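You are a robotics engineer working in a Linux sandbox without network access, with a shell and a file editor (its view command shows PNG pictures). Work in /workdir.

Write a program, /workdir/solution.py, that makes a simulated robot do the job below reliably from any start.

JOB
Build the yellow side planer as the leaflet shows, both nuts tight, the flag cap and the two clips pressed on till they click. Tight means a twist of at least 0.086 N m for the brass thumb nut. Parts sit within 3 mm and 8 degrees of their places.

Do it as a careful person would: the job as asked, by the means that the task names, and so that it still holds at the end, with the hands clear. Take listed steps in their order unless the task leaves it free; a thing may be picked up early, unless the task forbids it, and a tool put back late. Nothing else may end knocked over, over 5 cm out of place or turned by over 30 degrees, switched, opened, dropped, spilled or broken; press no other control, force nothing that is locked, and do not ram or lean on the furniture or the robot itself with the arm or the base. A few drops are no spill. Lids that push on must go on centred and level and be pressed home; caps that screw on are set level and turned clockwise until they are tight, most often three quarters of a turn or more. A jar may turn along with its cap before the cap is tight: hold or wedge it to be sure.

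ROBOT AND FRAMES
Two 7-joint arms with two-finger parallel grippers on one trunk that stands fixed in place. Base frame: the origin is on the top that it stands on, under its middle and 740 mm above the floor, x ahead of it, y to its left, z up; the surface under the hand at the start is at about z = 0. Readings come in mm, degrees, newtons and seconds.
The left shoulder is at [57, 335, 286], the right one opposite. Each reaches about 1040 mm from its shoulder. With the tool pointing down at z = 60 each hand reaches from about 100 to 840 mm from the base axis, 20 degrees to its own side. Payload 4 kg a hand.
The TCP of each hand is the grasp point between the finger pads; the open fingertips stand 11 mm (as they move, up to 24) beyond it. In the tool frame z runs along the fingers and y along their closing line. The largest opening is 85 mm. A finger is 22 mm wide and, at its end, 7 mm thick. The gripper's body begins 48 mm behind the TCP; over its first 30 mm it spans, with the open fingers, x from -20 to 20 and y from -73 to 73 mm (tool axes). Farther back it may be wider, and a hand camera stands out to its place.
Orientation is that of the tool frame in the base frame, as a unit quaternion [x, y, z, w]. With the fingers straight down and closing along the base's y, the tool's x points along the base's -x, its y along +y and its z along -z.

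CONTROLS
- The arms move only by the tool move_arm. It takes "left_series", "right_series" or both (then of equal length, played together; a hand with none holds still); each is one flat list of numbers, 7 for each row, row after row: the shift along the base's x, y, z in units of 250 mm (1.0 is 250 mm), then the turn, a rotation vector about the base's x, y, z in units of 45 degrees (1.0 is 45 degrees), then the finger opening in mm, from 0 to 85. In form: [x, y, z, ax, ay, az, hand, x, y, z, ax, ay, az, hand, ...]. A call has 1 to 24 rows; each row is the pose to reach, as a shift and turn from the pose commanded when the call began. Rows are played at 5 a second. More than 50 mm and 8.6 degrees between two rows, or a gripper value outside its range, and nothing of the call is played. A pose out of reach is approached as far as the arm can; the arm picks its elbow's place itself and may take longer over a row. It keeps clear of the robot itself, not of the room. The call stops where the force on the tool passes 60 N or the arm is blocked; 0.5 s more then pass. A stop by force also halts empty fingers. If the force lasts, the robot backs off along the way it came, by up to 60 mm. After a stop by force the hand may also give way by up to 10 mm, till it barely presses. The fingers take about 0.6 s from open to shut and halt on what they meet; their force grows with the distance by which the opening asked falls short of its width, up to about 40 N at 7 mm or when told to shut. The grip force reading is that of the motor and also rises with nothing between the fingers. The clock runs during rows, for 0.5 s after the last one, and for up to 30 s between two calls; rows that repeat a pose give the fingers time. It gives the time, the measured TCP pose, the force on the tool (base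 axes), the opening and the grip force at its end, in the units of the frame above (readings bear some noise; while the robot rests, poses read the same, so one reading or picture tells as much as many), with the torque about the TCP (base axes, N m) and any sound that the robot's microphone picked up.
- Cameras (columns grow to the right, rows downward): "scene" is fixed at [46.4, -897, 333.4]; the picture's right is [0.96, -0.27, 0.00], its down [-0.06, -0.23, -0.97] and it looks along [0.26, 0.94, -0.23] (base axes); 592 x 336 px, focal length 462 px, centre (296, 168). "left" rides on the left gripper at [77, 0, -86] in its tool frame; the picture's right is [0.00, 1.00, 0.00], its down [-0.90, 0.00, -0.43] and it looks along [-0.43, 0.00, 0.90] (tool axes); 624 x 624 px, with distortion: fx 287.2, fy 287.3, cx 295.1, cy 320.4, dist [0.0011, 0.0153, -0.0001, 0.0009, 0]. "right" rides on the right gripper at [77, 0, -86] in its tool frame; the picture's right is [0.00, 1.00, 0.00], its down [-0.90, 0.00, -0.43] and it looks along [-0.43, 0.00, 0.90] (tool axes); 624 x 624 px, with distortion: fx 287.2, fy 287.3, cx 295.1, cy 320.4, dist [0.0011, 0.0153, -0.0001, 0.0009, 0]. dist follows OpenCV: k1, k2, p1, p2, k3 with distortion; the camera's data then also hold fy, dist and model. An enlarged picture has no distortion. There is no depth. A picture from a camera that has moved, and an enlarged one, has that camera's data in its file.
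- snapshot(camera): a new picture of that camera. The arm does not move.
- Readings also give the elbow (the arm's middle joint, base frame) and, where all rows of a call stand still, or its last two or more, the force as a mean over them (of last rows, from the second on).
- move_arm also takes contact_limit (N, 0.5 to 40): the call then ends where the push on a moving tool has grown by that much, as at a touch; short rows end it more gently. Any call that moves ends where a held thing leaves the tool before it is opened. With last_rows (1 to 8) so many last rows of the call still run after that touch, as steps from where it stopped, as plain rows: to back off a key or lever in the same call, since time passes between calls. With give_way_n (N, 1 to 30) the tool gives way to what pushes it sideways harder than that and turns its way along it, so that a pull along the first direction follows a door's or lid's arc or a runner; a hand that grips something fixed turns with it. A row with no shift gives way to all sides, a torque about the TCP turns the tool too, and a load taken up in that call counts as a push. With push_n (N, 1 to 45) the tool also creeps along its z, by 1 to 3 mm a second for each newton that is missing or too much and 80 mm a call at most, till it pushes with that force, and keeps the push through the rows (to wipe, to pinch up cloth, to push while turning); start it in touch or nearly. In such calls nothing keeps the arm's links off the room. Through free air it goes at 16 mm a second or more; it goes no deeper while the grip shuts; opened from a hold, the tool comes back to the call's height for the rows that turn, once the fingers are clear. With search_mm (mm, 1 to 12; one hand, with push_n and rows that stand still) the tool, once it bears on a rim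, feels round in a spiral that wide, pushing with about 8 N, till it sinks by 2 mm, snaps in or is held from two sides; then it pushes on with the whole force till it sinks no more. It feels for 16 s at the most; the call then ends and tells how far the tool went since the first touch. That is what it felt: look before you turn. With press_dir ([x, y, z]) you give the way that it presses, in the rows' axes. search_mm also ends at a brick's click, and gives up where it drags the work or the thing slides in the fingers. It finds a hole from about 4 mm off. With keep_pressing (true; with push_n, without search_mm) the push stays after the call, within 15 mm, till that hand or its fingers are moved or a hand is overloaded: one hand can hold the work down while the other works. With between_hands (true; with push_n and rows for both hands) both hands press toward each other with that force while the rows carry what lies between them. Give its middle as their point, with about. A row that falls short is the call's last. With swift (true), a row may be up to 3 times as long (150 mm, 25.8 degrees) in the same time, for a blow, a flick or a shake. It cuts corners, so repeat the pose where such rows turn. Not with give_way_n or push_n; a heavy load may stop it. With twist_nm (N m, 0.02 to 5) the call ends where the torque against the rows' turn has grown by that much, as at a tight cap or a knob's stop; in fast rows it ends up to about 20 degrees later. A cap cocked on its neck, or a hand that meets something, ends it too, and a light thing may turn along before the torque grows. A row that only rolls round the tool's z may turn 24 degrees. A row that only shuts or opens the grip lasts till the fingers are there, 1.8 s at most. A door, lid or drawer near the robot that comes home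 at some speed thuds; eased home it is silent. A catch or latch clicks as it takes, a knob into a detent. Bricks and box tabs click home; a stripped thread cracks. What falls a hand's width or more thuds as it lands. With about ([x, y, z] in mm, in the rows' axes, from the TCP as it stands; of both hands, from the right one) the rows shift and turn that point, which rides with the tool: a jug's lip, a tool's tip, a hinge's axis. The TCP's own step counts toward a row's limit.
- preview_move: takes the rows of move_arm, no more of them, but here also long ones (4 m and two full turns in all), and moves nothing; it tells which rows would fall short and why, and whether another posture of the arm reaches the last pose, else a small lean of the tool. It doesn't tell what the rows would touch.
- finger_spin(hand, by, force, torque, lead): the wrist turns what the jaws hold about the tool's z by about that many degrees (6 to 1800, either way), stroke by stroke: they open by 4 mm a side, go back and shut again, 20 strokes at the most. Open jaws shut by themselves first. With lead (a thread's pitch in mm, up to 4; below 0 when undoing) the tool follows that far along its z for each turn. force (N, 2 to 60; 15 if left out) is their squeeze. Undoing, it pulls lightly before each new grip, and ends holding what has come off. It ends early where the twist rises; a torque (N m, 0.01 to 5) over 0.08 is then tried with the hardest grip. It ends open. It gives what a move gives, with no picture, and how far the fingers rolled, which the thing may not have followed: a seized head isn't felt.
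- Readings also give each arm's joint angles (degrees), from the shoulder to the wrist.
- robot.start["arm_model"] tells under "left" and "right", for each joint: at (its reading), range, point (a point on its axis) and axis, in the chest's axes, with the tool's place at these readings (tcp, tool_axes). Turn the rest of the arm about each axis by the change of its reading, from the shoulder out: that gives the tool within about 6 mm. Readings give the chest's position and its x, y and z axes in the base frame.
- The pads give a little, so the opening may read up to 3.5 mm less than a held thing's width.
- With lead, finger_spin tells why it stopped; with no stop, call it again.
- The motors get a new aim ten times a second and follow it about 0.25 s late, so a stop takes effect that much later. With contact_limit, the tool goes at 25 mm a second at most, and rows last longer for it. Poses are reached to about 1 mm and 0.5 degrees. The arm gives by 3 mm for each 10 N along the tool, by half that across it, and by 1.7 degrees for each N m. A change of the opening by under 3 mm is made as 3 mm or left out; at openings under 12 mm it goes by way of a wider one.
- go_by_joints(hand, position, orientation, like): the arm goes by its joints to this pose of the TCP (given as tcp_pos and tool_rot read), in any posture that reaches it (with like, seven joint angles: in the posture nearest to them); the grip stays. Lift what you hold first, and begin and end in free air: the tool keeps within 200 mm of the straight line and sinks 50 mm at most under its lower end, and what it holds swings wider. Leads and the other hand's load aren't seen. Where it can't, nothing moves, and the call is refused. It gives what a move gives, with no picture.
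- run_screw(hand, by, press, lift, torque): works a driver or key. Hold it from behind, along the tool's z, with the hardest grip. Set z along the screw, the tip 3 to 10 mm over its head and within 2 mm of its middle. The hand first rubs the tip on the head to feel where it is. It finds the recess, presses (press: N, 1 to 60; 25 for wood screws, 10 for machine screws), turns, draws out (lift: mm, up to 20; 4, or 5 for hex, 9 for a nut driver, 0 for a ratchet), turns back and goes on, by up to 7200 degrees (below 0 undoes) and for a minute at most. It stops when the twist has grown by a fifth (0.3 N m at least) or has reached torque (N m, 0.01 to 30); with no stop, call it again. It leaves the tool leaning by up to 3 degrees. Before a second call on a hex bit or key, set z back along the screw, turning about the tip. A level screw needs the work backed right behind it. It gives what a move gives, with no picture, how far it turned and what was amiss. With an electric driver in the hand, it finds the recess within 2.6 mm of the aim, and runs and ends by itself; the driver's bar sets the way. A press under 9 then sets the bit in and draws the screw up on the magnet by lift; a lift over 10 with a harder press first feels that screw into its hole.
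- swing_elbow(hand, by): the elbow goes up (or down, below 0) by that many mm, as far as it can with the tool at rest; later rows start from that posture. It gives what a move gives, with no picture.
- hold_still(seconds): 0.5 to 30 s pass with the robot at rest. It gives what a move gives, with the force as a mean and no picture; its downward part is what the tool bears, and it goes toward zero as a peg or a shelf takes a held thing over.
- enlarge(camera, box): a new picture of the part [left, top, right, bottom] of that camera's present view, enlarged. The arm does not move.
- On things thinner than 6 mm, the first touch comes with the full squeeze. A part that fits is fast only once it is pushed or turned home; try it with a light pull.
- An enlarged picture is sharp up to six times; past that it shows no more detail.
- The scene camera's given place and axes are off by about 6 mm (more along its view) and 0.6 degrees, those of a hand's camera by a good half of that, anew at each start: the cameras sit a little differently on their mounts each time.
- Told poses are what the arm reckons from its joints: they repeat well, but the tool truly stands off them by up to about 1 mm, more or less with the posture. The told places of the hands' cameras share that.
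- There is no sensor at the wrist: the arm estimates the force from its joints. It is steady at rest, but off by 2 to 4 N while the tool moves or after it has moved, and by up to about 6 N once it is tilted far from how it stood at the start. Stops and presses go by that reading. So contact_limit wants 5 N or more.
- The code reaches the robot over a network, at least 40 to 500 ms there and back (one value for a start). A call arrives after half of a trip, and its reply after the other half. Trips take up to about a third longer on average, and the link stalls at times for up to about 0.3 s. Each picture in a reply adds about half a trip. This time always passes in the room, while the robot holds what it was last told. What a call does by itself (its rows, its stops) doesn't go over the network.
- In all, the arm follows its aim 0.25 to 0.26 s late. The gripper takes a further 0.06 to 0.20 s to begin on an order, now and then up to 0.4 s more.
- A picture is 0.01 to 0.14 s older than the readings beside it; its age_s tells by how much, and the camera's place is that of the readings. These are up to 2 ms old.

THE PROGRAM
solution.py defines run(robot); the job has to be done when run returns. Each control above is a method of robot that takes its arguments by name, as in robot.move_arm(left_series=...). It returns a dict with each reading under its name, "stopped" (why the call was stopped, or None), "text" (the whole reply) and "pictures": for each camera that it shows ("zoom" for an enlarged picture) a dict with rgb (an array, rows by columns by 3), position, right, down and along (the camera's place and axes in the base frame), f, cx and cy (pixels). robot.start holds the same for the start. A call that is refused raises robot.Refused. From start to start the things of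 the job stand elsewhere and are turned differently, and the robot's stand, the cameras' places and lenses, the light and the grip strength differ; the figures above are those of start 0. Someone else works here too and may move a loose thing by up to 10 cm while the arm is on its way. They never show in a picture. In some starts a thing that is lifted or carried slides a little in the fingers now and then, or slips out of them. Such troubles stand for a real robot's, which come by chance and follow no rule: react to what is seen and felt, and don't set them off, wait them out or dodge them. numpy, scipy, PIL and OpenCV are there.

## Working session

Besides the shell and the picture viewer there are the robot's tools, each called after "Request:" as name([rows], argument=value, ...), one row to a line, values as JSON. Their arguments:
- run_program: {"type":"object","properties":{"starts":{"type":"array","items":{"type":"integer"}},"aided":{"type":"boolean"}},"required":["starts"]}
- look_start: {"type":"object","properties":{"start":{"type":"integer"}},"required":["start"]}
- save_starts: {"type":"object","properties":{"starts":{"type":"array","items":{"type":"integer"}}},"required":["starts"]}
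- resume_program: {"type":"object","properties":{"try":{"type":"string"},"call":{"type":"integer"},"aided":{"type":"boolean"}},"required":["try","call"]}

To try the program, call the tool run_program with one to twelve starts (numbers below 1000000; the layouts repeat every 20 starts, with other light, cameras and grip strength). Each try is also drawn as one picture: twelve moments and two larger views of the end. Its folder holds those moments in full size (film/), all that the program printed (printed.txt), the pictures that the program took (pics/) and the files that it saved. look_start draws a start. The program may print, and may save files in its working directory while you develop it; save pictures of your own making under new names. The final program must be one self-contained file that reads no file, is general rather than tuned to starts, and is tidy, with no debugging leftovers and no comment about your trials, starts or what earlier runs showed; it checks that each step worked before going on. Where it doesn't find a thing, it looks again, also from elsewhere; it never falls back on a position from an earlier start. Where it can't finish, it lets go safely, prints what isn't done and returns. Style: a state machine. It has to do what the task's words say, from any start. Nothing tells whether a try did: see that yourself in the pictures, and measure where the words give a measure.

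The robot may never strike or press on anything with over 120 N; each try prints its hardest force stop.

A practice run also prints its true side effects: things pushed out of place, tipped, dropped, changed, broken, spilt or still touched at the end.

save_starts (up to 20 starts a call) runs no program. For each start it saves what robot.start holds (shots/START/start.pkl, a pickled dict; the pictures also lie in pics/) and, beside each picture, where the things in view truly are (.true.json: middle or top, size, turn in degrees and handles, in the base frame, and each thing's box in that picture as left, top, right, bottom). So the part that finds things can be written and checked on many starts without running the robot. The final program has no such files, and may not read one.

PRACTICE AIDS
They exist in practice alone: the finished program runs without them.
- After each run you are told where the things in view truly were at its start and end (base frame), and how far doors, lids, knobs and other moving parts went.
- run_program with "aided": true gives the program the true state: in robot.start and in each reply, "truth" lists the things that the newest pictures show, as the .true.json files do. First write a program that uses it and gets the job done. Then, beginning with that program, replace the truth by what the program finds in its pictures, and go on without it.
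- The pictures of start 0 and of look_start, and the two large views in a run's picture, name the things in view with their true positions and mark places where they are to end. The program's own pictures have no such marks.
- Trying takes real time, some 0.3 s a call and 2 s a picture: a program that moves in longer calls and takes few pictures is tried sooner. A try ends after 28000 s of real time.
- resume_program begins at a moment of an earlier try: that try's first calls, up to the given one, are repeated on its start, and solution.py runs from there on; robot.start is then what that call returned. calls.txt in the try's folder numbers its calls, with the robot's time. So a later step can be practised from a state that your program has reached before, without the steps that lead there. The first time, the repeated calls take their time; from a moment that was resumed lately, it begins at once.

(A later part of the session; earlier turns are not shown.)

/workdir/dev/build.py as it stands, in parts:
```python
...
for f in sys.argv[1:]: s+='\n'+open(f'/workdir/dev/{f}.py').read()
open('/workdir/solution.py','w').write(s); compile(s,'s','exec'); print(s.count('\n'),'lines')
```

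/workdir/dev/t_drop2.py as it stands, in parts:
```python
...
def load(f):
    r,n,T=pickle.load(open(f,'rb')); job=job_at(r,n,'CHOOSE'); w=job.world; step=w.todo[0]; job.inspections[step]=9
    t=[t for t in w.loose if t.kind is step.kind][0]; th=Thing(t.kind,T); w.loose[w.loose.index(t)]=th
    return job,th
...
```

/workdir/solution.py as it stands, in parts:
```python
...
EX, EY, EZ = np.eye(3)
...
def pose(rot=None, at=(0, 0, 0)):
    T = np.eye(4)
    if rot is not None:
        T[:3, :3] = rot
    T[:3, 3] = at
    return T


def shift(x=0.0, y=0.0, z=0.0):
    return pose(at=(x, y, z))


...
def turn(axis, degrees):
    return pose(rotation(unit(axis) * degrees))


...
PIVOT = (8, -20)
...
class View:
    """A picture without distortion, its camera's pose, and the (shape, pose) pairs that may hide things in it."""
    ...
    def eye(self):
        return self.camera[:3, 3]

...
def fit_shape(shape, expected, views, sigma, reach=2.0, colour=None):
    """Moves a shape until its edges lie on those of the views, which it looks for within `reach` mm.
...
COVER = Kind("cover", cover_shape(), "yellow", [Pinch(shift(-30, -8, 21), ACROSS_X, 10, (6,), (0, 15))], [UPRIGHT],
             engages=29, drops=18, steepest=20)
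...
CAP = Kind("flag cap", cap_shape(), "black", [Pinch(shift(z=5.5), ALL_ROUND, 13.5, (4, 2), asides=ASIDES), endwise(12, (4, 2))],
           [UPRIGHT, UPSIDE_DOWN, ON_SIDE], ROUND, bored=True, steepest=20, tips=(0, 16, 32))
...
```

Request:
run_program(starts=[236,237,238,239,240,241,242,243,244,245,246,247])

```text
start 236: the program ran to its end; ended at 1445 s after 557 calls; force stops 0; side effects: none; picture: runs/050_start236/film.png
truly, at the start (base frame, mm): ballast slug middle [168.0, 35.0, 27.0], turned 159.0 degrees; ballast slug middle [334.0, 193.0, 27.0], turned -134.0 degrees; ballast slug middle [116.0, 182.0, 9.0], turned 83.0 degrees; ballast slug middle [111.0, 60.0, 9.0], turned 175.0 degrees; short foam float middle [137.0, 126.0, 18.0], turned 175.0 degrees; long foam float middle [249.0, 178.0, 27.0], turned 124.0 degrees; planer cover middle [405.0, 105.0, 33.0], turned -90.0 degrees; tow arm middle [434.0, -148.0, 48.0], turned 25.0 degrees; tail bracket middle [305.0, -518.0, 34.0], turned -17.0 degrees; strike flag middle [327.0, -394.0, 31.0], turned -180.0 degrees; red release clip middle [148.0, -240.0, 7.0], turned 15.0 degrees; blue release clip middle [233.0, -517.0, 25.0], turned -123.0 degrees; brass thumb nut middle [393.0, -85.0, 25.0], turned 159.0 degrees; brass thumb nut middle [252.0, -396.0, 25.0], turned 19.0 degrees; flag cap middle [213.0, -199.0, 24.0], turned -47.0 degrees; planer leaflet middle [577.0, -128.0, 133.0], turned -89.0 degrees
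truly, at the end (base frame, mm): ballast slug middle [248.0, -179.0, 31.0], turned -140.0 degrees; long foam float middle [292.0, -177.0, 31.0], turned 89.0 degrees; planer cover middle [280.0, -140.0, 47.0], turned -91.0 degrees; tow arm middle [294.0, -91.0, 74.0], turned -92.0 degrees; tail bracket middle [291.0, -230.0, 60.0], turned -92.0 degrees; strike flag middle [341.0, -180.0, 48.0], turned -91.0 degrees; red release clip middle [295.0, -72.0, 116.0], turned -92.0 degrees; blue release clip middle [292.0, -212.0, 88.0], turned -91.0 degrees; brass thumb nut middle [293.0, -110.0, 57.0], turned 140.0 degrees; brass thumb nut middle [291.0, -248.0, 57.0], turned 20.0 degrees; flag cap middle [287.0, -160.0, 60.0], turned -39.0 degrees
GRASP: the right arm was stopped: stopped in row 4 (right hand): the held thing left the tool; the commanded pose is now the measured one
The planer is built.

start 237: the program ran to its end; ended at 1655 s after 588 calls; force stops 0; side effects: none; picture: runs/050_start237/film.png
truly, at the start (base frame, mm): ballast slug middle [177.0, 205.0, 27.0], turned -142.0 degrees; ballast slug middle [152.0, 287.0, 9.0], turned -176.0 degrees; ballast slug middle [250.0, 300.0, 27.0], turned 169.0 degrees; ballast slug middle [213.0, 247.0, 27.0], turned -13.0 degrees; short foam float middle [122.0, 142.0, 9.0], turned -113.0 degrees; long foam float middle [279.0, 212.0, 27.0], turned 81.0 degrees; planer cover middle [405.0, 205.0, 33.0], turned -90.0 degrees; tow arm middle [386.0, -53.0, 48.0], turned -19.0 degrees; tail bracket middle [445.0, -286.0, 34.0], turned -84.0 degrees; strike flag middle [327.0, -294.0, 31.0], turned -180.0 degrees; red release clip middle [128.0, -269.0, 7.0], turned 40.0 degrees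; blue release clip middle [223.0, -353.0, 25.0], turned -139.0 degrees; brass thumb nut middle [442.0, 10.0, 25.0], turned 22.0 degrees; brass thumb nut middle [251.0, -197.0, 25.0], turned 85.0 degrees; flag cap middle [175.0, -16.0, 24.0], turned 44.0 degrees; planer leaflet middle [575.0, -40.0, 133.0], turned -90.0 degrees
truly, at the end (base frame, mm): planer cover middle [280.0, -40.0, 47.0], turned -89.0 degrees; tow arm middle [293.0, 9.0, 74.0], turned -90.0 degrees; tail bracket middle [295.0, -130.0, 60.0], turned -91.0 degrees; strike flag middle [342.0, -77.0, 48.0], turned -89.0 degrees; red release clip middle [293.0, 29.0, 116.0], turned 90.0 degrees; blue release clip middle [295.0, -111.0, 88.0], turned 91.0 degrees; brass thumb nut middle [293.0, -10.0, 57.0], turned 8.0 degrees; brass thumb nut middle [295.0, -148.0, 57.0], turned 70.0 degrees; flag cap middle [289.0, -59.0, 60.0], turned 41.0 degrees
GRASP: the fingers did not shut on the slug
RELEASE: the slug is caught above its seat; it is taken anew
GRASP: the fingers did not shut on the slug
GRASP: the fingers did not shut on the thumb nut
The planer is built.

start 238: the program ran to its end; ended at 1159 s after 455 calls; force stops 0; side effects: none; picture: runs/050_start238/film.png
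truly, at the start (base frame, mm): ballast slug middle [150.0, 180.0, 9.0], turned -1.0 degrees; ballast slug middle [217.0, 239.0, 27.0], turned -15.0 degrees; ballast slug middle [283.0, 218.0, 27.0], turned 75.0 degrees; ballast slug middle [228.0, 196.0, 27.0], turned 76.0 degrees; short foam float middle [335.0, 300.0, 27.0], turned -90.0 degrees; long foam float middle [335.0, 180.0, 27.0], turned -90.0 degrees; planer cover middle [455.0, 205.0, 33.0], turned -90.0 degrees; tow arm middle [462.0, -231.0, 48.0], turned 76.0 degrees; tail bracket middle [388.0, -409.0, 34.0], turned -12.0 degrees; strike flag middle [376.0, -294.0, 31.0], turned -180.0 degrees; red release clip middle [254.0, -143.0, 25.0], turned 85.0 degrees; blue release clip middle [235.0, -326.0, 25.0], turned -45.0 degrees; brass thumb nut middle [426.0, -114.0, 25.0], turned 113.0 degrees; brass thumb nut middle [273.0, -190.0, 25.0], turned -21.0 degrees; flag cap middle [200.0, -131.0, 6.0], turned -98.0 degrees; planer leaflet middle [630.0, -59.0, 133.0], turned -88.0 degrees
truly, at the end (base frame, mm): ballast slug middle [299.0, 21.0, 31.0], turned -8.0 degrees; ballast slug middle [300.0, -80.0, 31.0], turned 81.0 degrees; ballast slug middle [300.0, -30.0, 31.0], turned 78.0 degrees; short foam float middle [343.0, 26.0, 31.0], turned -90.0 degrees; long foam float middle [344.0, -77.0, 31.0], turned -90.0 degrees; planer cover middle [330.0, -40.0, 47.0], turned -90.0 degrees; tow arm middle [343.0, 8.0, 74.0], turned -89.0 degrees; tail bracket middle [344.0, -130.0, 60.0], turned -92.0 degrees; strike flag middle [392.0, -79.0, 48.0], turned -90.0 degrees; red release clip middle [343.0, 28.0, 116.0], turned 90.0 degrees; blue release clip middle [345.0, -112.0, 88.0], turned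 91.0 degrees; brass thumb nut middle [343.0, -10.0, 57.0], turned 102.0 degrees; brass thumb nut middle [344.0, -148.0, 57.0], turned -41.0 degrees; flag cap middle [339.0, -60.0, 60.0], turned -102.0 degrees
The planer is built.

start 239: the program ran to its end; ended at 1505 s after 587 calls; force stops 0; side effects: none; picture: runs/050_start239/film.png
truly, at the start (base frame, mm): ballast slug middle [265.0, 272.0, 27.0], turned 165.0 degrees; ballast slug middle [385.0, 152.0, 27.0], turned -79.0 degrees; ballast slug middle [212.0, 236.0, 27.0], turned -95.0 degrees; ballast slug middle [150.0, 172.0, 9.0], turned 117.0 degrees; short foam float middle [342.0, 294.0, 27.0], turned -128.0 degrees; long foam float middle [335.0, 180.0, 27.0], turned -90.0 degrees; planer cover middle [455.0, 205.0, 33.0], turned -90.0 degrees; tow arm middle [456.0, -219.0, 48.0], turned 156.0 degrees; tail bracket middle [467.0, -351.0, 34.0], turned 54.0 degrees; strike flag middle [376.0, -294.0, 31.0], turned -180.0 degrees; red release clip middle [218.0, -307.0, 25.0], turned -29.0 degrees; blue release clip middle [223.0, -386.0, 25.0], turned 46.0 degrees; brass thumb nut middle [398.0, 35.0, 25.0], turned -92.0 degrees; brass thumb nut middle [184.0, -133.0, 7.0], turned 137.0 degrees; flag cap middle [157.0, -201.0, 6.0], turned -60.0 degrees; planer leaflet middle [628.0, -52.0, 133.0], turned -89.0 degrees
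truly, at the end (base frame, mm): ballast slug middle [301.0, -131.0, 31.0], turned -78.0 degrees; short foam float middle [342.0, 25.0, 31.0], turned -89.0 degrees; long foam float middle [344.0, -78.0, 31.0], turned -89.0 degrees; planer cover middle [331.0, -40.0, 47.0], turned -89.0 degrees; tow arm middle [343.0, 8.0, 74.0], turned -91.0 degrees; tail bracket middle [345.0, -131.0, 60.0], turned -90.0 degrees; strike flag middle [393.0, -78.0, 48.0], turned -89.0 degrees; red release clip middle [344.0, 28.0, 116.0], turned 91.0 degrees; blue release clip middle [345.0, -112.0, 88.0], turned -87.0 degrees; brass thumb nut middle [345.0, -148.0, 57.0], turned -117.0 degrees; brass thumb nut middle [343.0, -10.0, 57.0], turned 174.0 degrees; flag cap middle [339.0, -60.0, 60.0], turned -59.0 degrees
CARRY: the left arm was stopped: stopped in row 6 (left hand): the held thing left the tool; the commanded pose is now the measured one
CARRY: the left arm was stopped: stopped in row 4 (left hand): the held thing left the tool; the commanded pose is now the measured one
CARRY: the right arm was stopped: stopped in row 12 (right hand): the held thing left the tool; the commanded pose is now the measured one
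The planer is built.

start 240: the program ran to its end; ended at 1047 s after 422 calls; force stops 0; side effects: none; picture: runs/050_start240/film.png
truly, at the start (base frame, mm): ballast slug middle [163.0, 206.0, 9.0], turned -47.0 degrees; ballast slug middle [190.0, 150.0, 9.0], turned -174.0 degrees; ballast slug middle [196.0, 221.0, 9.0], turned 10.0 degrees; ballast slug middle [282.0, 214.0, 27.0], turned 62.0 degrees; short foam float middle [335.0, 300.0, 27.0], turned -90.0 degrees; long foam float middle [335.0, 180.0, 27.0], turned -90.0 degrees; planer cover middle [448.0, 211.0, 33.0], turned 89.0 degrees; tow arm middle [472.0, -8.0, 48.0], turned -37.0 degrees; tail bracket middle [494.0, -303.0, 34.0], turned 35.0 degrees; strike flag middle [377.0, -294.0, 31.0], turned -180.0 degrees; red release clip middle [214.0, -39.0, 25.0], turned 115.0 degrees; blue release clip middle [284.0, -398.0, 25.0], turned 159.0 degrees; brass thumb nut middle [413.0, -118.0, 25.0], turned -86.0 degrees; brass thumb nut middle [212.0, -125.0, 25.0], turned 117.0 degrees; planer leaflet middle [638.0, -43.0, 133.0], turned -90.0 degrees; planer hull middle [330.0, -40.0, 39.0], turned -90.0 degrees
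truly, at the end (base frame, mm): ballast slug middle [297.0, -129.0, 31.0], turned 178.0 degrees; ballast slug middle [300.0, 21.0, 31.0], turned 11.0 degrees; ballast slug middle [298.0, -79.0, 31.0], turned 59.0 degrees; short foam float middle [344.0, 25.0, 31.0], turned -91.0 degrees; long foam float middle [342.0, -78.0, 31.0], turned -91.0 degrees; planer cover middle [330.0, -39.0, 47.0], turned -91.0 degrees; tow arm middle [345.0, 9.0, 74.0], turned -93.0 degrees; tail bracket middle [341.0, -130.0, 60.0], turned -90.0 degrees; strike flag middle [391.0, -79.0, 48.0], turned -91.0 degrees; red release clip middle [346.0, 29.0, 116.0], turned 88.0 degrees; blue release clip middle [341.0, -111.0, 88.0], turned -92.0 degrees; brass thumb nut middle [341.0, -148.0, 57.0], turned -99.0 degrees; brass thumb nut middle [344.0, -10.0, 57.0], turned 86.0 degrees; flag cap middle [338.0, -59.0, 60.0], turned 170.0 degrees
The planer is built.

start 241: the program ran to its end; ended at 1123 s after 492 calls; force stops 0; side effects: none; picture: runs/050_start241/film.png
truly, at the start (base frame, mm): ballast slug middle [319.0, 222.0, 27.0], turned -146.0 degrees; ballast slug middle [382.0, 238.0, 27.0], turned 179.0 degrees; ballast slug middle [272.0, 219.0, 27.0], turned -54.0 degrees; ballast slug middle [387.0, 270.0, 27.0], turned 113.0 degrees; short foam float middle [335.0, 350.0, 27.0], turned -90.0 degrees; long foam float middle [167.0, 275.0, 9.0], turned -108.0 degrees; planer cover middle [455.0, 255.0, 33.0], turned -90.0 degrees; tow arm middle [465.0, -63.0, 48.0], turned 58.0 degrees; tail bracket middle [509.0, -350.0, 34.0], turned 93.0 degrees; strike flag middle [377.0, -244.0, 31.0], turned -180.0 degrees; red release clip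 middle [198.0, -248.0, 18.0], turned -97.0 degrees; blue release clip middle [167.0, -292.0, 7.0], turned -87.0 degrees; brass thumb nut middle [415.0, 44.0, 25.0], turned 72.0 degrees; brass thumb nut middle [195.0, -57.0, 7.0], turned -10.0 degrees; flag cap middle [200.0, -132.0, 6.0], turned -107.0 degrees; planer leaflet middle [627.0, 0.0, 133.0], turned -89.0 degrees
truly, at the end (base frame, mm): ballast slug middle [299.0, 20.0, 31.0], turned -146.0 degrees; ballast slug middle [300.0, -80.0, 31.0], turned 179.0 degrees; ballast slug middle [298.0, 70.0, 31.0], turned -46.0 degrees; ballast slug middle [299.0, -30.0, 31.0], turned 107.0 degrees; short foam float middle [342.0, 76.0, 31.0], turned -89.0 degrees; long foam float middle [343.0, -27.0, 31.0], turned -90.0 degrees; planer cover middle [330.0, 11.0, 47.0], turned -90.0 degrees; tow arm middle [342.0, 59.0, 74.0], turned -91.0 degrees; tail bracket middle [344.0, -80.0, 60.0], turned -91.0 degrees; strike flag middle [392.0, -28.0, 48.0], turned -90.0 degrees; red release clip middle [343.0, 79.0, 116.0], turned 90.0 degrees; blue release clip middle [344.0, -61.0, 88.0], turned -88.0 degrees; brass thumb nut middle [343.0, 41.0, 57.0], turned 55.0 degrees; brass thumb nut middle [344.0, -97.0, 57.0], turned -21.0 degrees; flag cap middle [338.0, -9.0, 60.0], turned -109.0 degrees
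The planer is built.

start 242: the program ran to its end; ended at 1616 s after 579 calls; force stops 0; side effects: none; picture: runs/050_start242/film.png
truly, at the start (base frame, mm): ballast slug middle [316.0, 235.0, 27.0], turned 55.0 degrees; ballast slug middle [135.0, 206.0, 9.0], turned -176.0 degrees; ballast slug middle [121.0, 242.0, 9.0], turned 23.0 degrees; ballast slug middle [117.0, 209.0, 9.0], turned 3.0 degrees; short foam float middle [129.0, 122.0, 9.0], turned -163.0 degrees; long foam float middle [286.0, 148.0, 27.0], turned 113.0 degrees; planer cover middle [405.0, 155.0, 33.0], turned -90.0 degrees; tow arm middle [446.0, -279.0, 48.0], turned -91.0 degrees; tail bracket middle [450.0, -396.0, 34.0], turned -37.0 degrees; strike flag middle [327.0, -344.0, 31.0], turned -180.0 degrees; red release clip middle [134.0, -161.0, 7.0], turned -106.0 degrees; blue release clip middle [176.0, -424.0, 25.0], turned -132.0 degrees; brass thumb nut middle [374.0, -200.0, 25.0], turned 14.0 degrees; brass thumb nut middle [112.0, -255.0, 7.0], turned 137.0 degrees; flag cap middle [179.0, -239.0, 24.0], turned 109.0 degrees; planer leaflet middle [575.0, -90.0, 133.0], turned -90.0 degrees
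truly, at the end (base frame, mm): ballast slug middle [247.0, -178.0, 31.0], turned 47.0 degrees; long foam float middle [292.0, -127.0, 31.0], turned 89.0 degrees; planer cover middle [280.0, -90.0, 47.0], turned -91.0 degrees; tow arm middle [294.0, -42.0, 74.0], turned -90.0 degrees; tail bracket middle [291.0, -181.0, 60.0], turned -91.0 degrees; strike flag middle [340.0, -130.0, 48.0], turned -92.0 degrees; red release clip middle [294.0, -22.0, 116.0], turned -92.0 degrees; blue release clip middle [291.0, -162.0, 88.0], turned -91.0 degrees; brass thumb nut middle [294.0, -60.0, 57.0], turned -13.0 degrees; brass thumb nut middle [291.0, -198.0, 57.0], turned 166.0 degrees; flag cap middle [287.0, -110.0, 60.0], turned 112.0 degrees
GRASP: the right arm was stopped: stopped in row 1 (right hand): the held thing left the tool; the commanded pose is now the measured one
CARRY: the left arm was stopped: stopped in row 7 (left hand): the held thing left the tool; the commanded pose is now the measured one
The planer is built.

start 243: the program ran to its end; ended at 1148 s after 499 calls; force stops 0; side effects: none; picture: runs/050_start243/film.png
truly, at the start (base frame, mm): ballast slug middle [336.0, 299.0, 27.0], turned -156.0 degrees; ballast slug middle [125.0, 147.0, 9.0], turned 52.0 degrees; ballast slug middle [204.0, 254.0, 27.0], turned 26.0 degrees; ballast slug middle [167.0, 241.0, 27.0], turned 103.0 degrees; short foam float middle [285.0, 300.0, 27.0], turned -90.0 degrees; long foam float middle [285.0, 180.0, 27.0], turned -90.0 degrees; planer cover middle [405.0, 205.0, 33.0], turned -90.0 degrees; tow arm middle [436.0, -162.0, 48.0], turned -98.0 degrees; tail bracket middle [441.0, -310.0, 34.0], turned 43.0 degrees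; strike flag middle [326.0, -294.0, 31.0], turned -180.0 degrees; red release clip middle [149.0, -71.0, 18.0], turned -95.0 degrees; blue release clip middle [221.0, -340.0, 25.0], turned -23.0 degrees; brass thumb nut middle [397.0, -144.0, 25.0], turned -143.0 degrees; brass thumb nut middle [204.0, -145.0, 25.0], turned 1.0 degrees; flag cap middle [277.0, -267.0, 24.0], turned 136.0 degrees; planer leaflet middle [574.0, -44.0, 133.0], turned -90.0 degrees
truly, at the end (base frame, mm): ballast slug middle [242.0, -126.0, 31.0], turned -164.0 degrees; ballast slug middle [245.0, -26.0, 31.0], turned 30.0 degrees; short foam float middle [291.0, 28.0, 31.0], turned -2.0 degrees; long foam float middle [288.0, -75.0, 31.0], turned -92.0 degrees; planer cover middle [276.0, -38.0, 47.0], turned -92.0 degrees; tow arm middle [290.0, 11.0, 74.0], turned -90.0 degrees; tail bracket middle [286.0, -128.0, 60.0], turned -92.0 degrees; strike flag middle [336.0, -78.0, 48.0], turned -92.0 degrees; red release clip middle [290.0, 30.0, 116.0], turned -92.0 degrees; blue release clip middle [287.0, -110.0, 88.0], turned 89.0 degrees; brass thumb nut middle [290.0, -8.0, 57.0], turned -155.0 degrees; brass thumb nut middle [286.0, -146.0, 57.0], turned -25.0 degrees; flag cap middle [283.0, -58.0, 60.0], turned 137.0 degrees
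The planer is built.

start 244: the program ran to its end; ended at 1031 s after 450 calls; force stops 0; side effects: none; picture: runs/050_start244/film.png
truly, at the start (base frame, mm): ballast slug middle [168.0, 150.0, 9.0], turned -2.0 degrees; ballast slug middle [273.0, 238.0, 27.0], turned 59.0 degrees; ballast slug middle [211.0, 276.0, 27.0], turned -62.0 degrees; short foam float middle [335.0, 300.0, 27.0], turned -90.0 degrees; long foam float middle [335.0, 180.0, 27.0], turned -90.0 degrees; planer cover middle [455.0, 205.0, 33.0], turned -90.0 degrees; tow arm middle [321.0, -199.0, 48.0], turned -4.0 degrees; tail bracket middle [315.0, -346.0, 34.0], turned -60.0 degrees; strike flag middle [377.0, -294.0, 31.0], turned -180.0 degrees; red release clip middle [178.0, -275.0, 7.0], turned 137.0 degrees; blue release clip middle [193.0, -380.0, 16.0], turned -117.0 degrees; brass thumb nut middle [400.0, 11.0, 25.0], turned -171.0 degrees; brass thumb nut middle [224.0, -164.0, 25.0], turned -176.0 degrees; flag cap middle [245.0, -196.0, 24.0], turned -54.0 degrees; planer leaflet middle [638.0, -84.0, 133.0], turned -90.0 degrees; planer hull middle [330.0, -40.0, 39.0], turned -90.0 degrees
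truly, at the end (base frame, mm): ballast slug middle [299.0, -130.0, 31.0], turned 1.0 degrees; ballast slug middle [299.0, -80.0, 31.0], turned 53.0 degrees; ballast slug middle [299.0, 21.0, 31.0], turned -54.0 degrees; short foam float middle [343.0, 26.0, 31.0], turned -90.0 degrees; long foam float middle [343.0, -77.0, 31.0], turned -90.0 degrees; planer cover middle [330.0, -39.0, 47.0], turned -90.0 degrees; tow arm middle [344.0, 9.0, 74.0], turned -92.0 degrees; tail bracket middle [343.0, -130.0, 60.0], turned -93.0 degrees; strike flag middle [392.0, -78.0, 48.0], turned -91.0 degrees; red release clip middle [344.0, 29.0, 116.0], turned -90.0 degrees; blue release clip middle [344.0, -111.0, 88.0], turned 91.0 degrees; brass thumb nut middle [343.0, -10.0, 57.0], turned -121.0 degrees; brass thumb nut middle [343.0, -148.0, 57.0], turned 163.0 degrees
The planer is built.

start 245: the program ran to its end; ended at 1578 s after 613 calls; force stops 0; side effects: none; picture: runs/050_start245/film.png
truly, at the start (base frame, mm): ballast slug middle [384.0, 283.0, 27.0], turned 97.0 degrees; ballast slug middle [180.0, 300.0, 9.0], turned -161.0 degrees; ballast slug middle [355.0, 204.0, 27.0], turned -2.0 degrees; ballast slug middle [242.0, 319.0, 27.0], turned 128.0 degrees; short foam float middle [151.0, 186.0, 9.0], turned 10.0 degrees; long foam float middle [258.0, 198.0, 27.0], turned -179.0 degrees; planer cover middle [455.0, 255.0, 33.0], turned -90.0 degrees; tow arm middle [479.0, -161.0, 48.0], turned -73.0 degrees; tail bracket middle [494.0, -246.0, 34.0], turned -165.0 degrees; strike flag middle [377.0, -244.0, 31.0], turned -180.0 degrees; red release clip middle [237.0, -49.0, 25.0], turned -130.0 degrees; blue release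 clip middle [150.0, -337.0, 7.0], turned 162.0 degrees; brass thumb nut middle [448.0, -18.0, 25.0], turned 57.0 degrees; brass thumb nut middle [183.0, -94.0, 7.0], turned -51.0 degrees; flag cap middle [201.0, -247.0, 6.0], turned -35.0 degrees; planer hull middle [330.0, 10.0, 39.0], turned -90.0 degrees
truly, at the end (base frame, mm): ballast slug middle [299.0, -29.0, 31.0], turned 78.0 degrees; ballast slug middle [299.0, -79.0, 31.0], turned -16.0 degrees; ballast slug middle [299.0, 21.0, 31.0], turned 127.0 degrees; long foam float middle [343.0, -27.0, 31.0], turned 90.0 degrees; planer cover middle [330.0, 11.0, 47.0], turned -90.0 degrees; tow arm middle [344.0, 59.0, 74.0], turned -92.0 degrees; tail bracket middle [343.0, -80.0, 60.0], turned -93.0 degrees; strike flag middle [391.0, -29.0, 48.0], turned -91.0 degrees; red release clip middle [345.0, 78.0, 116.0], turned 90.0 degrees; blue release clip middle [344.0, -62.0, 88.0], turned -90.0 degrees; brass thumb nut middle [342.0, -98.0, 57.0], turned 93.0 degrees; brass thumb nut middle [343.0, 40.0, 57.0], turned -137.0 degrees; flag cap middle [338.0, -9.0, 60.0], turned -57.0 degrees
GRASP: the right arm was stopped: stopped in row 3 (right hand): the held thing left the tool; the commanded pose is now the measured one
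CARRY: the right arm was stopped: stopped in row 11 (right hand): the held thing left the tool; the commanded pose is now the measured one
GRASP: the thumb nut has slipped out of the fingers
CARRY: the right arm was stopped: stopped in row 21 (right hand): the held thing left the tool; the commanded pose is now the measured one
The planer is built.

start 246: the program ran to its end; ended at 1577 s after 561 calls; force stops 0; side effects: none; picture: runs/050_start246/film.png
truly, at the start (base frame, mm): ballast slug middle [380.0, 139.0, 27.0], turned 95.0 degrees; ballast slug middle [177.0, 100.0, 9.0], turned -95.0 degrees; ballast slug middle [237.0, 138.0, 27.0], turned -166.0 degrees; ballast slug middle [316.0, 236.0, 27.0], turned -167.0 degrees; short foam float middle [171.0, 163.0, 9.0], turned 51.0 degrees; long foam float middle [335.0, 130.0, 27.0], turned -90.0 degrees; planer cover middle [455.0, 155.0, 33.0], turned -90.0 degrees; tow arm middle [452.0, -104.0, 48.0], turned -13.0 degrees; tail bracket middle [441.0, -397.0, 34.0], turned 62.0 degrees; strike flag middle [377.0, -344.0, 31.0], turned -180.0 degrees; red release clip middle [193.0, -249.0, 8.0], turned -117.0 degrees; blue release clip middle [291.0, -399.0, 25.0], turned 73.0 degrees; brass thumb nut middle [470.0, -241.0, 25.0], turned 72.0 degrees; brass thumb nut middle [177.0, -200.0, 7.0], turned 90.0 degrees; planer leaflet middle [625.0, -90.0, 133.0], turned -90.0 degrees; planer project board middle [360.0, -90.0, 14.0], turned -90.0 degrees
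truly, at the end (base frame, mm): ballast slug middle [297.0, -179.0, 31.0], turned 94.0 degrees; ballast slug middle [299.0, -79.0, 31.0], turned -172.0 degrees; ballast slug middle [300.0, -29.0, 31.0], turned -170.0 degrees; long foam float middle [343.0, -127.0, 31.0], turned -91.0 degrees; planer cover middle [330.0, -90.0, 47.0], turned -91.0 degrees; tow arm middle [344.0, -41.0, 74.0], turned -93.0 degrees; tail bracket middle [342.0, -180.0, 60.0], turned -92.0 degrees; strike flag middle [391.0, -129.0, 48.0], turned -91.0 degrees; red release clip middle [345.0, -22.0, 116.0], turned 88.0 degrees; blue release clip middle [343.0, -161.0, 88.0], turned -89.0 degrees; brass thumb nut middle [343.0, -60.0, 57.0], turned 44.0 degrees; brass thumb nut middle [341.0, -198.0, 57.0], turned 64.0 degrees
CARRY: the right arm was stopped: stopped in row 23 (right hand): the held thing left the tool; the commanded pose is now the measured one
The planer is built.

start 247: the program ran to its end; ended at 1163 s after 498 calls; force stops 0; side effects: none; picture: runs/050_start247/film.png
truly, at the start (base frame, mm): ballast slug middle [291.0, 239.0, 27.0], turned -79.0 degrees; ballast slug middle [340.0, 195.0, 27.0], turned 29.0 degrees; ballast slug middle [218.0, 271.0, 27.0], turned -70.0 degrees; short foam float middle [172.0, 343.0, 9.0], turned -144.0 degrees; long foam float middle [333.0, 335.0, 27.0], turned 103.0 degrees; planer cover middle [455.0, 255.0, 33.0], turned -90.0 degrees; tow arm middle [425.0, -44.0, 48.0], turned 56.0 degrees; tail bracket middle [499.0, -284.0, 34.0], turned -17.0 degrees; strike flag middle [376.0, -244.0, 31.0], turned -180.0 degrees; red release clip middle [168.0, -31.0, 7.0], turned 112.0 degrees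; blue release clip middle [288.0, -330.0, 25.0], turned -81.0 degrees; brass thumb nut middle [492.0, -129.0, 25.0], turned -7.0 degrees; brass thumb nut middle [173.0, 87.0, 7.0], turned 119.0 degrees; flag cap middle [214.0, -10.0, 24.0], turned -63.0 degrees; planer leaflet middle [636.0, -7.0, 133.0], turned -90.0 degrees; planer hull middle [330.0, 10.0, 39.0], turned -90.0 degrees
truly, at the end (base frame, mm): ballast slug middle [299.0, 22.0, 31.0], turned -82.0 degrees; ballast slug middle [297.0, -78.0, 31.0], turned 20.0 degrees; long foam float middle [342.0, -26.0, 31.0], turned 89.0 degrees; planer cover middle [330.0, 12.0, 47.0], turned -92.0 degrees; tow arm middle [344.0, 60.0, 74.0], turned -91.0 degrees; tail bracket middle [341.0, -80.0, 60.0], turned -92.0 degrees; strike flag middle [391.0, -29.0, 48.0], turned -92.0 degrees; red release clip middle [345.0, 79.0, 116.0], turned 87.0 degrees; blue release clip middle [341.0, -61.0, 88.0], turned -92.0 degrees; brass thumb nut middle [340.0, -97.0, 57.0], turned -28.0 degrees; brass thumb nut middle [344.0, 41.0, 57.0], turned 100.0 degrees
The planer is built.
```

```bash
cd /workdir; ls runs/050_start244 runs/050_start244/film; ls runs/050_start244/pics | tail -8; ls runs/050_start244/pics | wc -l
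```

```text
runs/050_start244:
calls.txt
film
film.png
pics
printed.txt
solution.py

runs/050_start244/film:
00_0s.png
01_50s.png
02_83s.png
03_124s.png
04_176s.png
05_228s.png
06_318s.png
07_403s.png
08_568s.png
09_803s.png
10_896s.png
11_1031s.png
497_zoom.json
497_zoom.png
498_zoom.json
498_zoom.png
499_zoom.json
499_zoom.png
500_zoom.json
500_zoom.png
280
```

View /workdir/runs/050_start244/film.png

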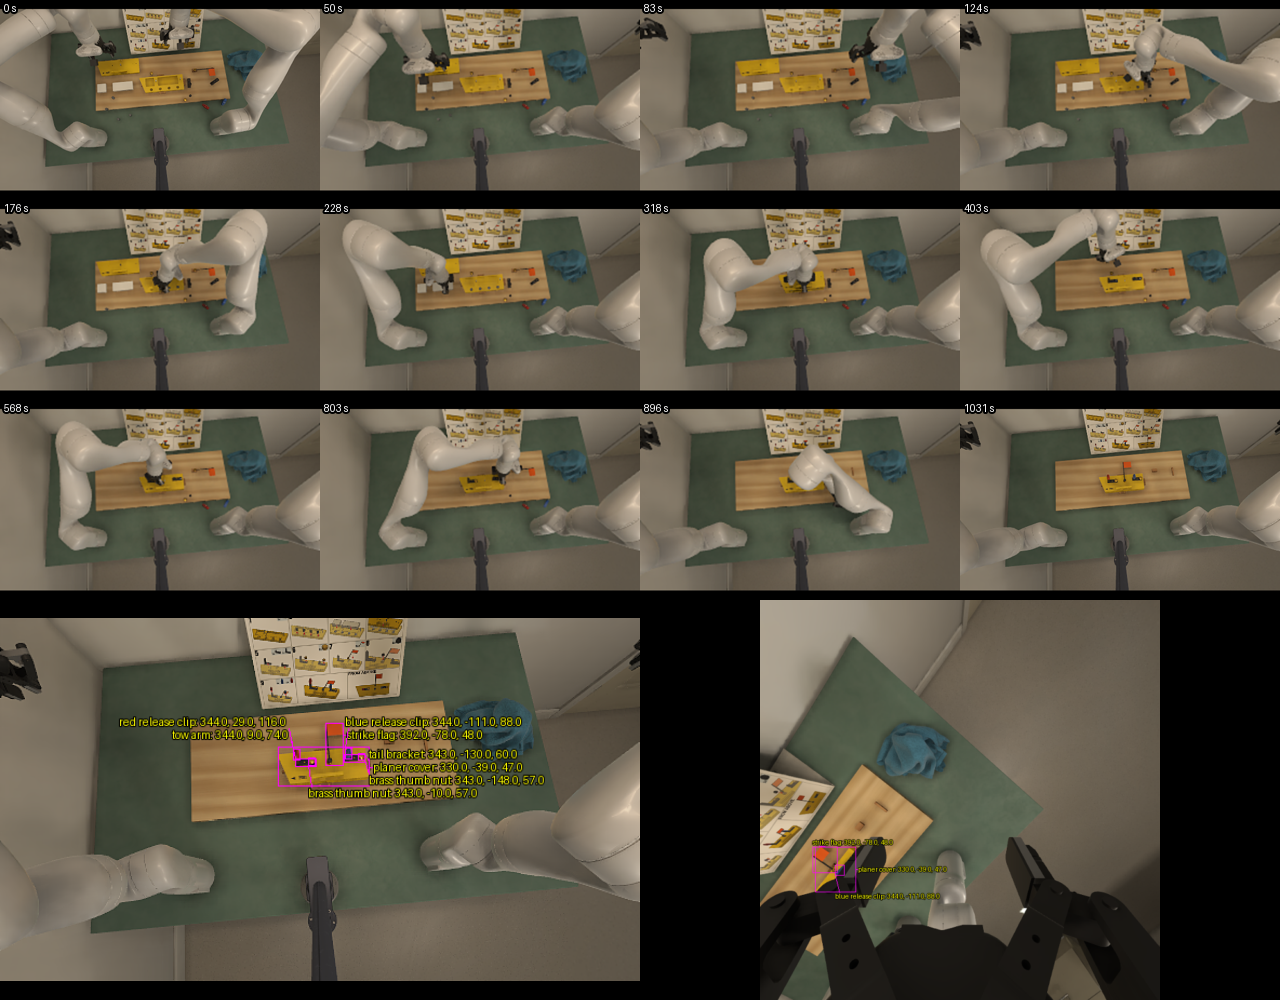

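```bash
cd /workdir; cat > /tmp/m2.py <<'E'
import glob,cv2,numpy as np,sys,re
def pics(d): return sorted(glob.glob(d+'/pics/*_zoom.png'),key=lambda f:int(f.split('/')[-1].split('_')[0]))
tiles=[]
for s in range(236,248):
    P=pics(f'runs/050_start{s}')
    for f in (P[-4],P[-3]):
        im=cv2.resize(cv2.imread(f),(320,320),interpolation=cv2.INTER_AREA); cv2.putText(im,str(s),(4,18),0,0.6,(255,255,255),2); tiles.append(im)
cv2.imwrite('v/end050.jpg',np.vstack([np.hstack(tiles[k:k+6]) for k in range(0,24,6)]),[1,88])
E
python3 /tmp/m2.py; cat runs/050_start244/pics/498_zoom.json; tail -12 runs/050_start244/calls.txt
```

```text
{"position": [253.2, -40.9, 279.8], "right": [-0.0042, 1.0, -0.0046], "down": [0.9026, 0.0059, 0.4305], "along": [0.4305, -0.0024, -0.9026], "f": 1722.4, "cx": 456.4, "cy": 428.1, "age_s": 0.104}439 1009.9 s move_arm
440 1010.0 s enlarge
441 1010.2 s enlarge
442 1011.3 s move_arm
443 1020.4 s go_by_joints
444 1021.9 s move_arm
445 1021.9 s enlarge
446 1022.6 s enlarge
447 1022.7 s enlarge
448 1022.9 s enlarge
449 1023.7 s move_arm
450 1031.2 s go_by_joints
```

View /workdir/v/end050.jpg

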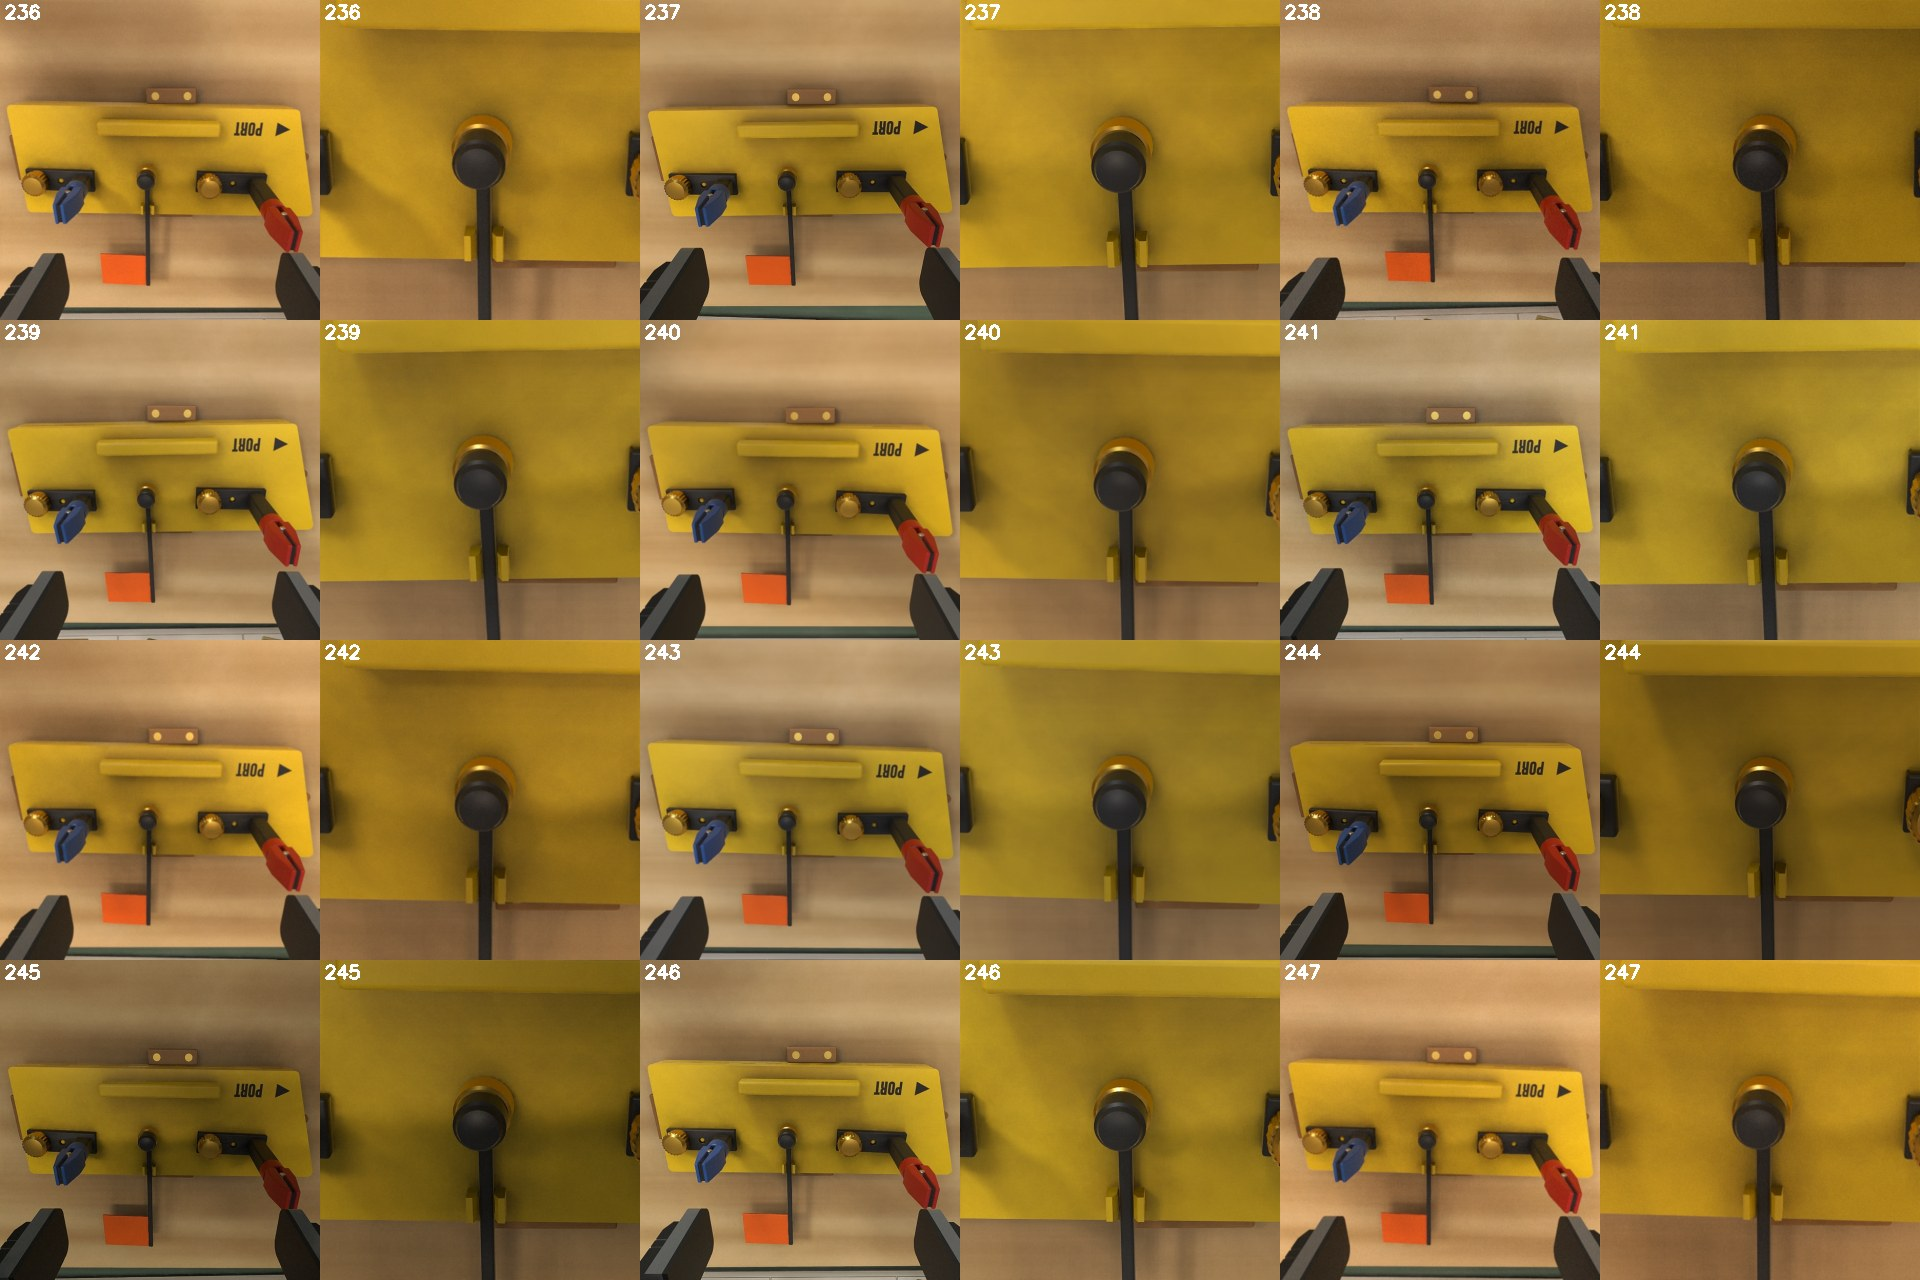

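```bash
cd /workdir; cat > /tmp/m3.py <<'E'
import glob,json,sys,re
exec(open('/workdir/solution.py').read())
np.set_printoptions(precision=1,suppress=True)
def pics(d): return sorted(glob.glob(d+'/pics/*_zoom.png'),key=lambda f:int(f.split('/')[-1].split('_')[0]))
def view(f):
    j=json.load(open(f[:-3]+'json')); rgb=cv2.imread(f)[...,::-1].copy()
    u,_,vt=np.linalg.svd(np.c_[j['right'],j['down'],j['along']])
    return View(dict(rgb=rgb,f=j['f'],cx=j['cx'],cy=j['cy']),pose(u@vt,j['position']))
TRUE={236:(280,-140,-91),237:(280,-40,-89),238:(330,-40,-90),239:(331,-40,-89),240:(330,-39,-91),241:(330,11,-90),242:(280,-90,-91),243:(276,-38,-92),244:(330,-39,-90),245:(330,11,-90),246:(330,-90,-91),247:(330,12,-92)}
tiles=[]
for s,(x,y,a) in TRUE.items():
    d=f'runs/050_start{s}'; P=pics(d)
    v=view(P[-4]); T=shift(x,y,31.6)@turn(EZ,a+90)
    f=fit_shape(COVER.shape,T,[v],(5,5,5,1,1,1),6.0); f=fit_shape(COVER.shape,f.pose,[v],(5,5,5,1,1,1),1.5)
    seat=f.pose@shift(*PIVOT,13+9.3); c=fit_shape(CAP.shape,seat,[view(P[-3])],(0.03,0.3,3,.2,.2,.2),1.5)
    print(s,'cover support %.2f'%f.support,'cap above seat %.1f mm'%(c.pose[2,3]-seat[2,3]),'support %.2f'%c.support)
    calls=[l.split()[-1] for l in open(d+'/calls.txt')]; k=0; runs=[]
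    for name,g in itertools.groupby(calls):
        n=len(list(g))
        if name=='enlarge':
            if n==7: runs.append(k)
            k+=n
    best=None
    for k in runs:
        w=view(P[k]); 
        if abs(w.eye[2]-280)<15: best=k
    im=cv2.resize(cv2.imread(P[best]),(400,400),interpolation=cv2.INTER_AREA)[80:320]; cv2.putText(im,str(s),(4,18),0,0.6,(255,255,255),2); tiles.append(im)
cv2.imwrite('v/pre050.jpg',np.vstack([np.hstack(tiles[k:k+4]) for k in range(0,12,4)]),[1,88])
E
python3 /tmp/m3.py
```

```text
236 cover support 0.80 cap above seat 0.7 mm support 0.82
237 cover support 0.85 cap above seat 0.9 mm support 0.85
238 cover support 0.78 cap above seat 0.9 mm support 0.84
239 cover support 0.77 cap above seat 0.8 mm support 0.85
240 cover support 0.81 cap above seat 0.7 mm support 0.86
241 cover support 0.85 cap above seat 0.7 mm support 0.86
242 cover support 0.78 cap above seat 1.0 mm support 0.81
243 cover support 0.76 cap above seat 1.0 mm support 0.88
244 cover support 0.58 cap above seat 1.2 mm support 0.44
245 cover support 0.85 cap above seat 0.9 mm support 0.88
246 cover support 0.60 cap above seat 0.7 mm support 0.51
247 cover support 0.82 cap above seat 0.6 mm support 0.81
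```

View /workdir/v/pre050.jpg

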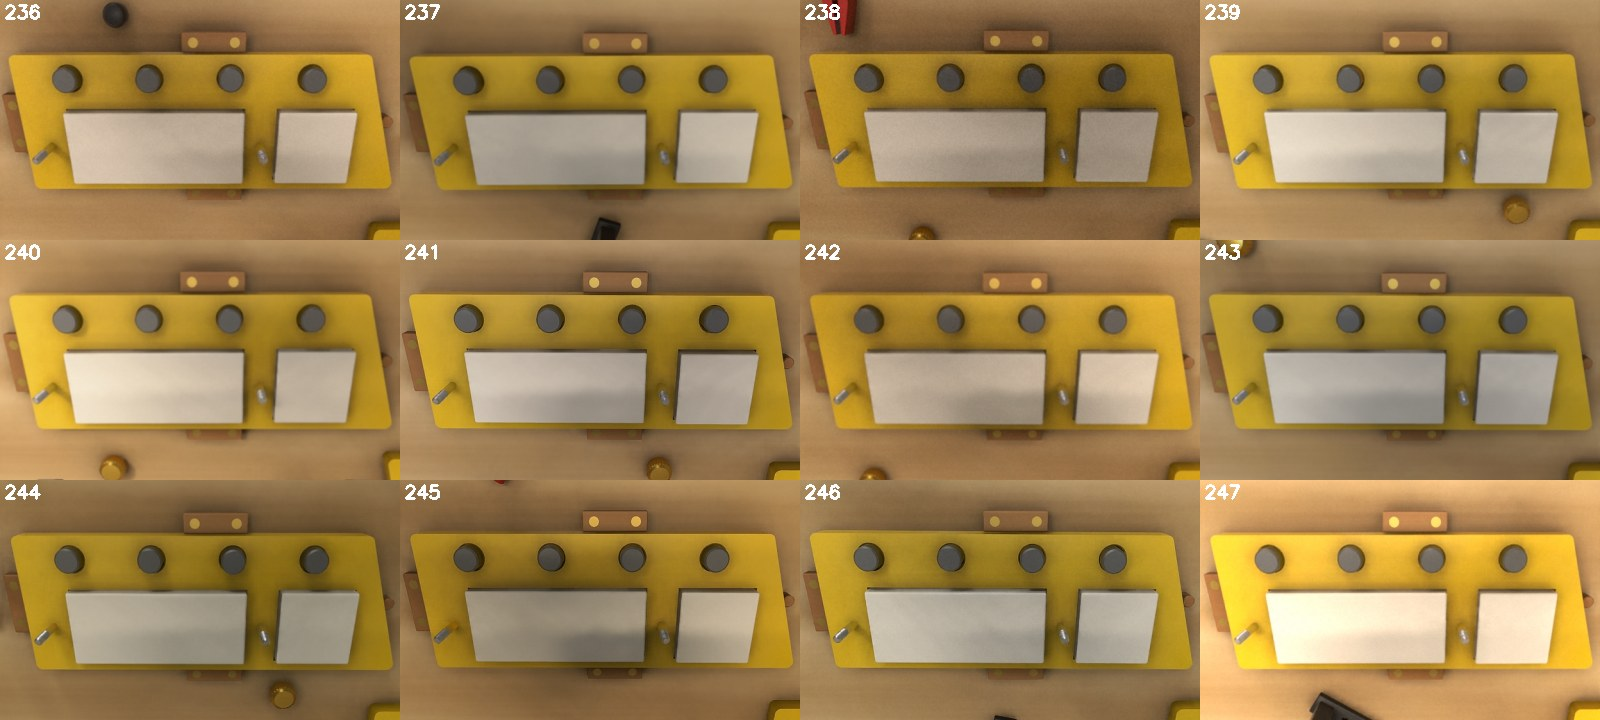

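```bash
cd /workdir; cat > /tmp/m4.py <<'E'
src=open('/tmp/m3.py').read(); exec(src[:src.index('tiles=[]')])
for s,(x,y,a) in TRUE.items():
    P=pics(f'runs/050_start{s}'); v=view(P[-4]); best=None
    for dx,dy,dz in itertools.product((-4,0,4),(-3,0,3),(-4,0,4)):
        f=fit_shape(COVER.shape,shift(x+dx,y+dy,31.6+dz)@turn(EZ,a+90),[v],(5,5,5,1,1,1),2.5)
        best=f if best is None or f.support>best.support else best
    f=fit_shape(COVER.shape,best.pose,[v],(5,5,5,1,1,1),1.0)
    seat=f.pose@shift(*PIVOT,13+9.3); c=fit_shape(CAP.shape,seat,[view(P[-3])],(0.03,0.5,3,.2,.2,.2),1.5)
    print(s,'cover support %.2f'%f.support,'cap above seat %.1f mm'%(c.pose[2,3]-seat[2,3]),'support %.2f'%c.support)
E
python3 /tmp/m4.py; md5sum solution.py runs/050_start247/solution.py; cat runs/050*/printed.txt | grep -c "left the tool\|slipped"; grep -l "left the tool\|slipped" runs/050*/printed.txt
```

```text
236 cover support 0.79 cap above seat 0.7 mm support 0.82
237 cover support 0.85 cap above seat 0.9 mm support 0.85
238 cover support 0.78 cap above seat 0.9 mm support 0.84
239 cover support 0.77 cap above seat 0.8 mm support 0.85
240 cover support 0.81 cap above seat 0.7 mm support 0.86
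241 cover support 0.85 cap above seat 0.7 mm support 0.86
242 cover support 0.78 cap above seat 1.0 mm support 0.81
243 cover support 0.76 cap above seat 1.0 mm support 0.88
244 cover support 0.78 cap above seat 0.7 mm support 0.85
245 cover support 0.85 cap above seat 0.9 mm support 0.88
246 cover support 0.78 cap above seat 0.8 mm support 0.79
247 cover support 0.82 cap above seat 0.6 mm support 0.81
88c411b858564ae1b64f2f3f637e733e  solution.py
88c411b858564ae1b64f2f3f637e733e  runs/050_start247/solution.py
11
runs/050_start236/printed.txt
runs/050_start239/printed.txt
runs/050_start242/printed.txt
runs/050_start245/printed.txt
runs/050_start246/printed.txt
```

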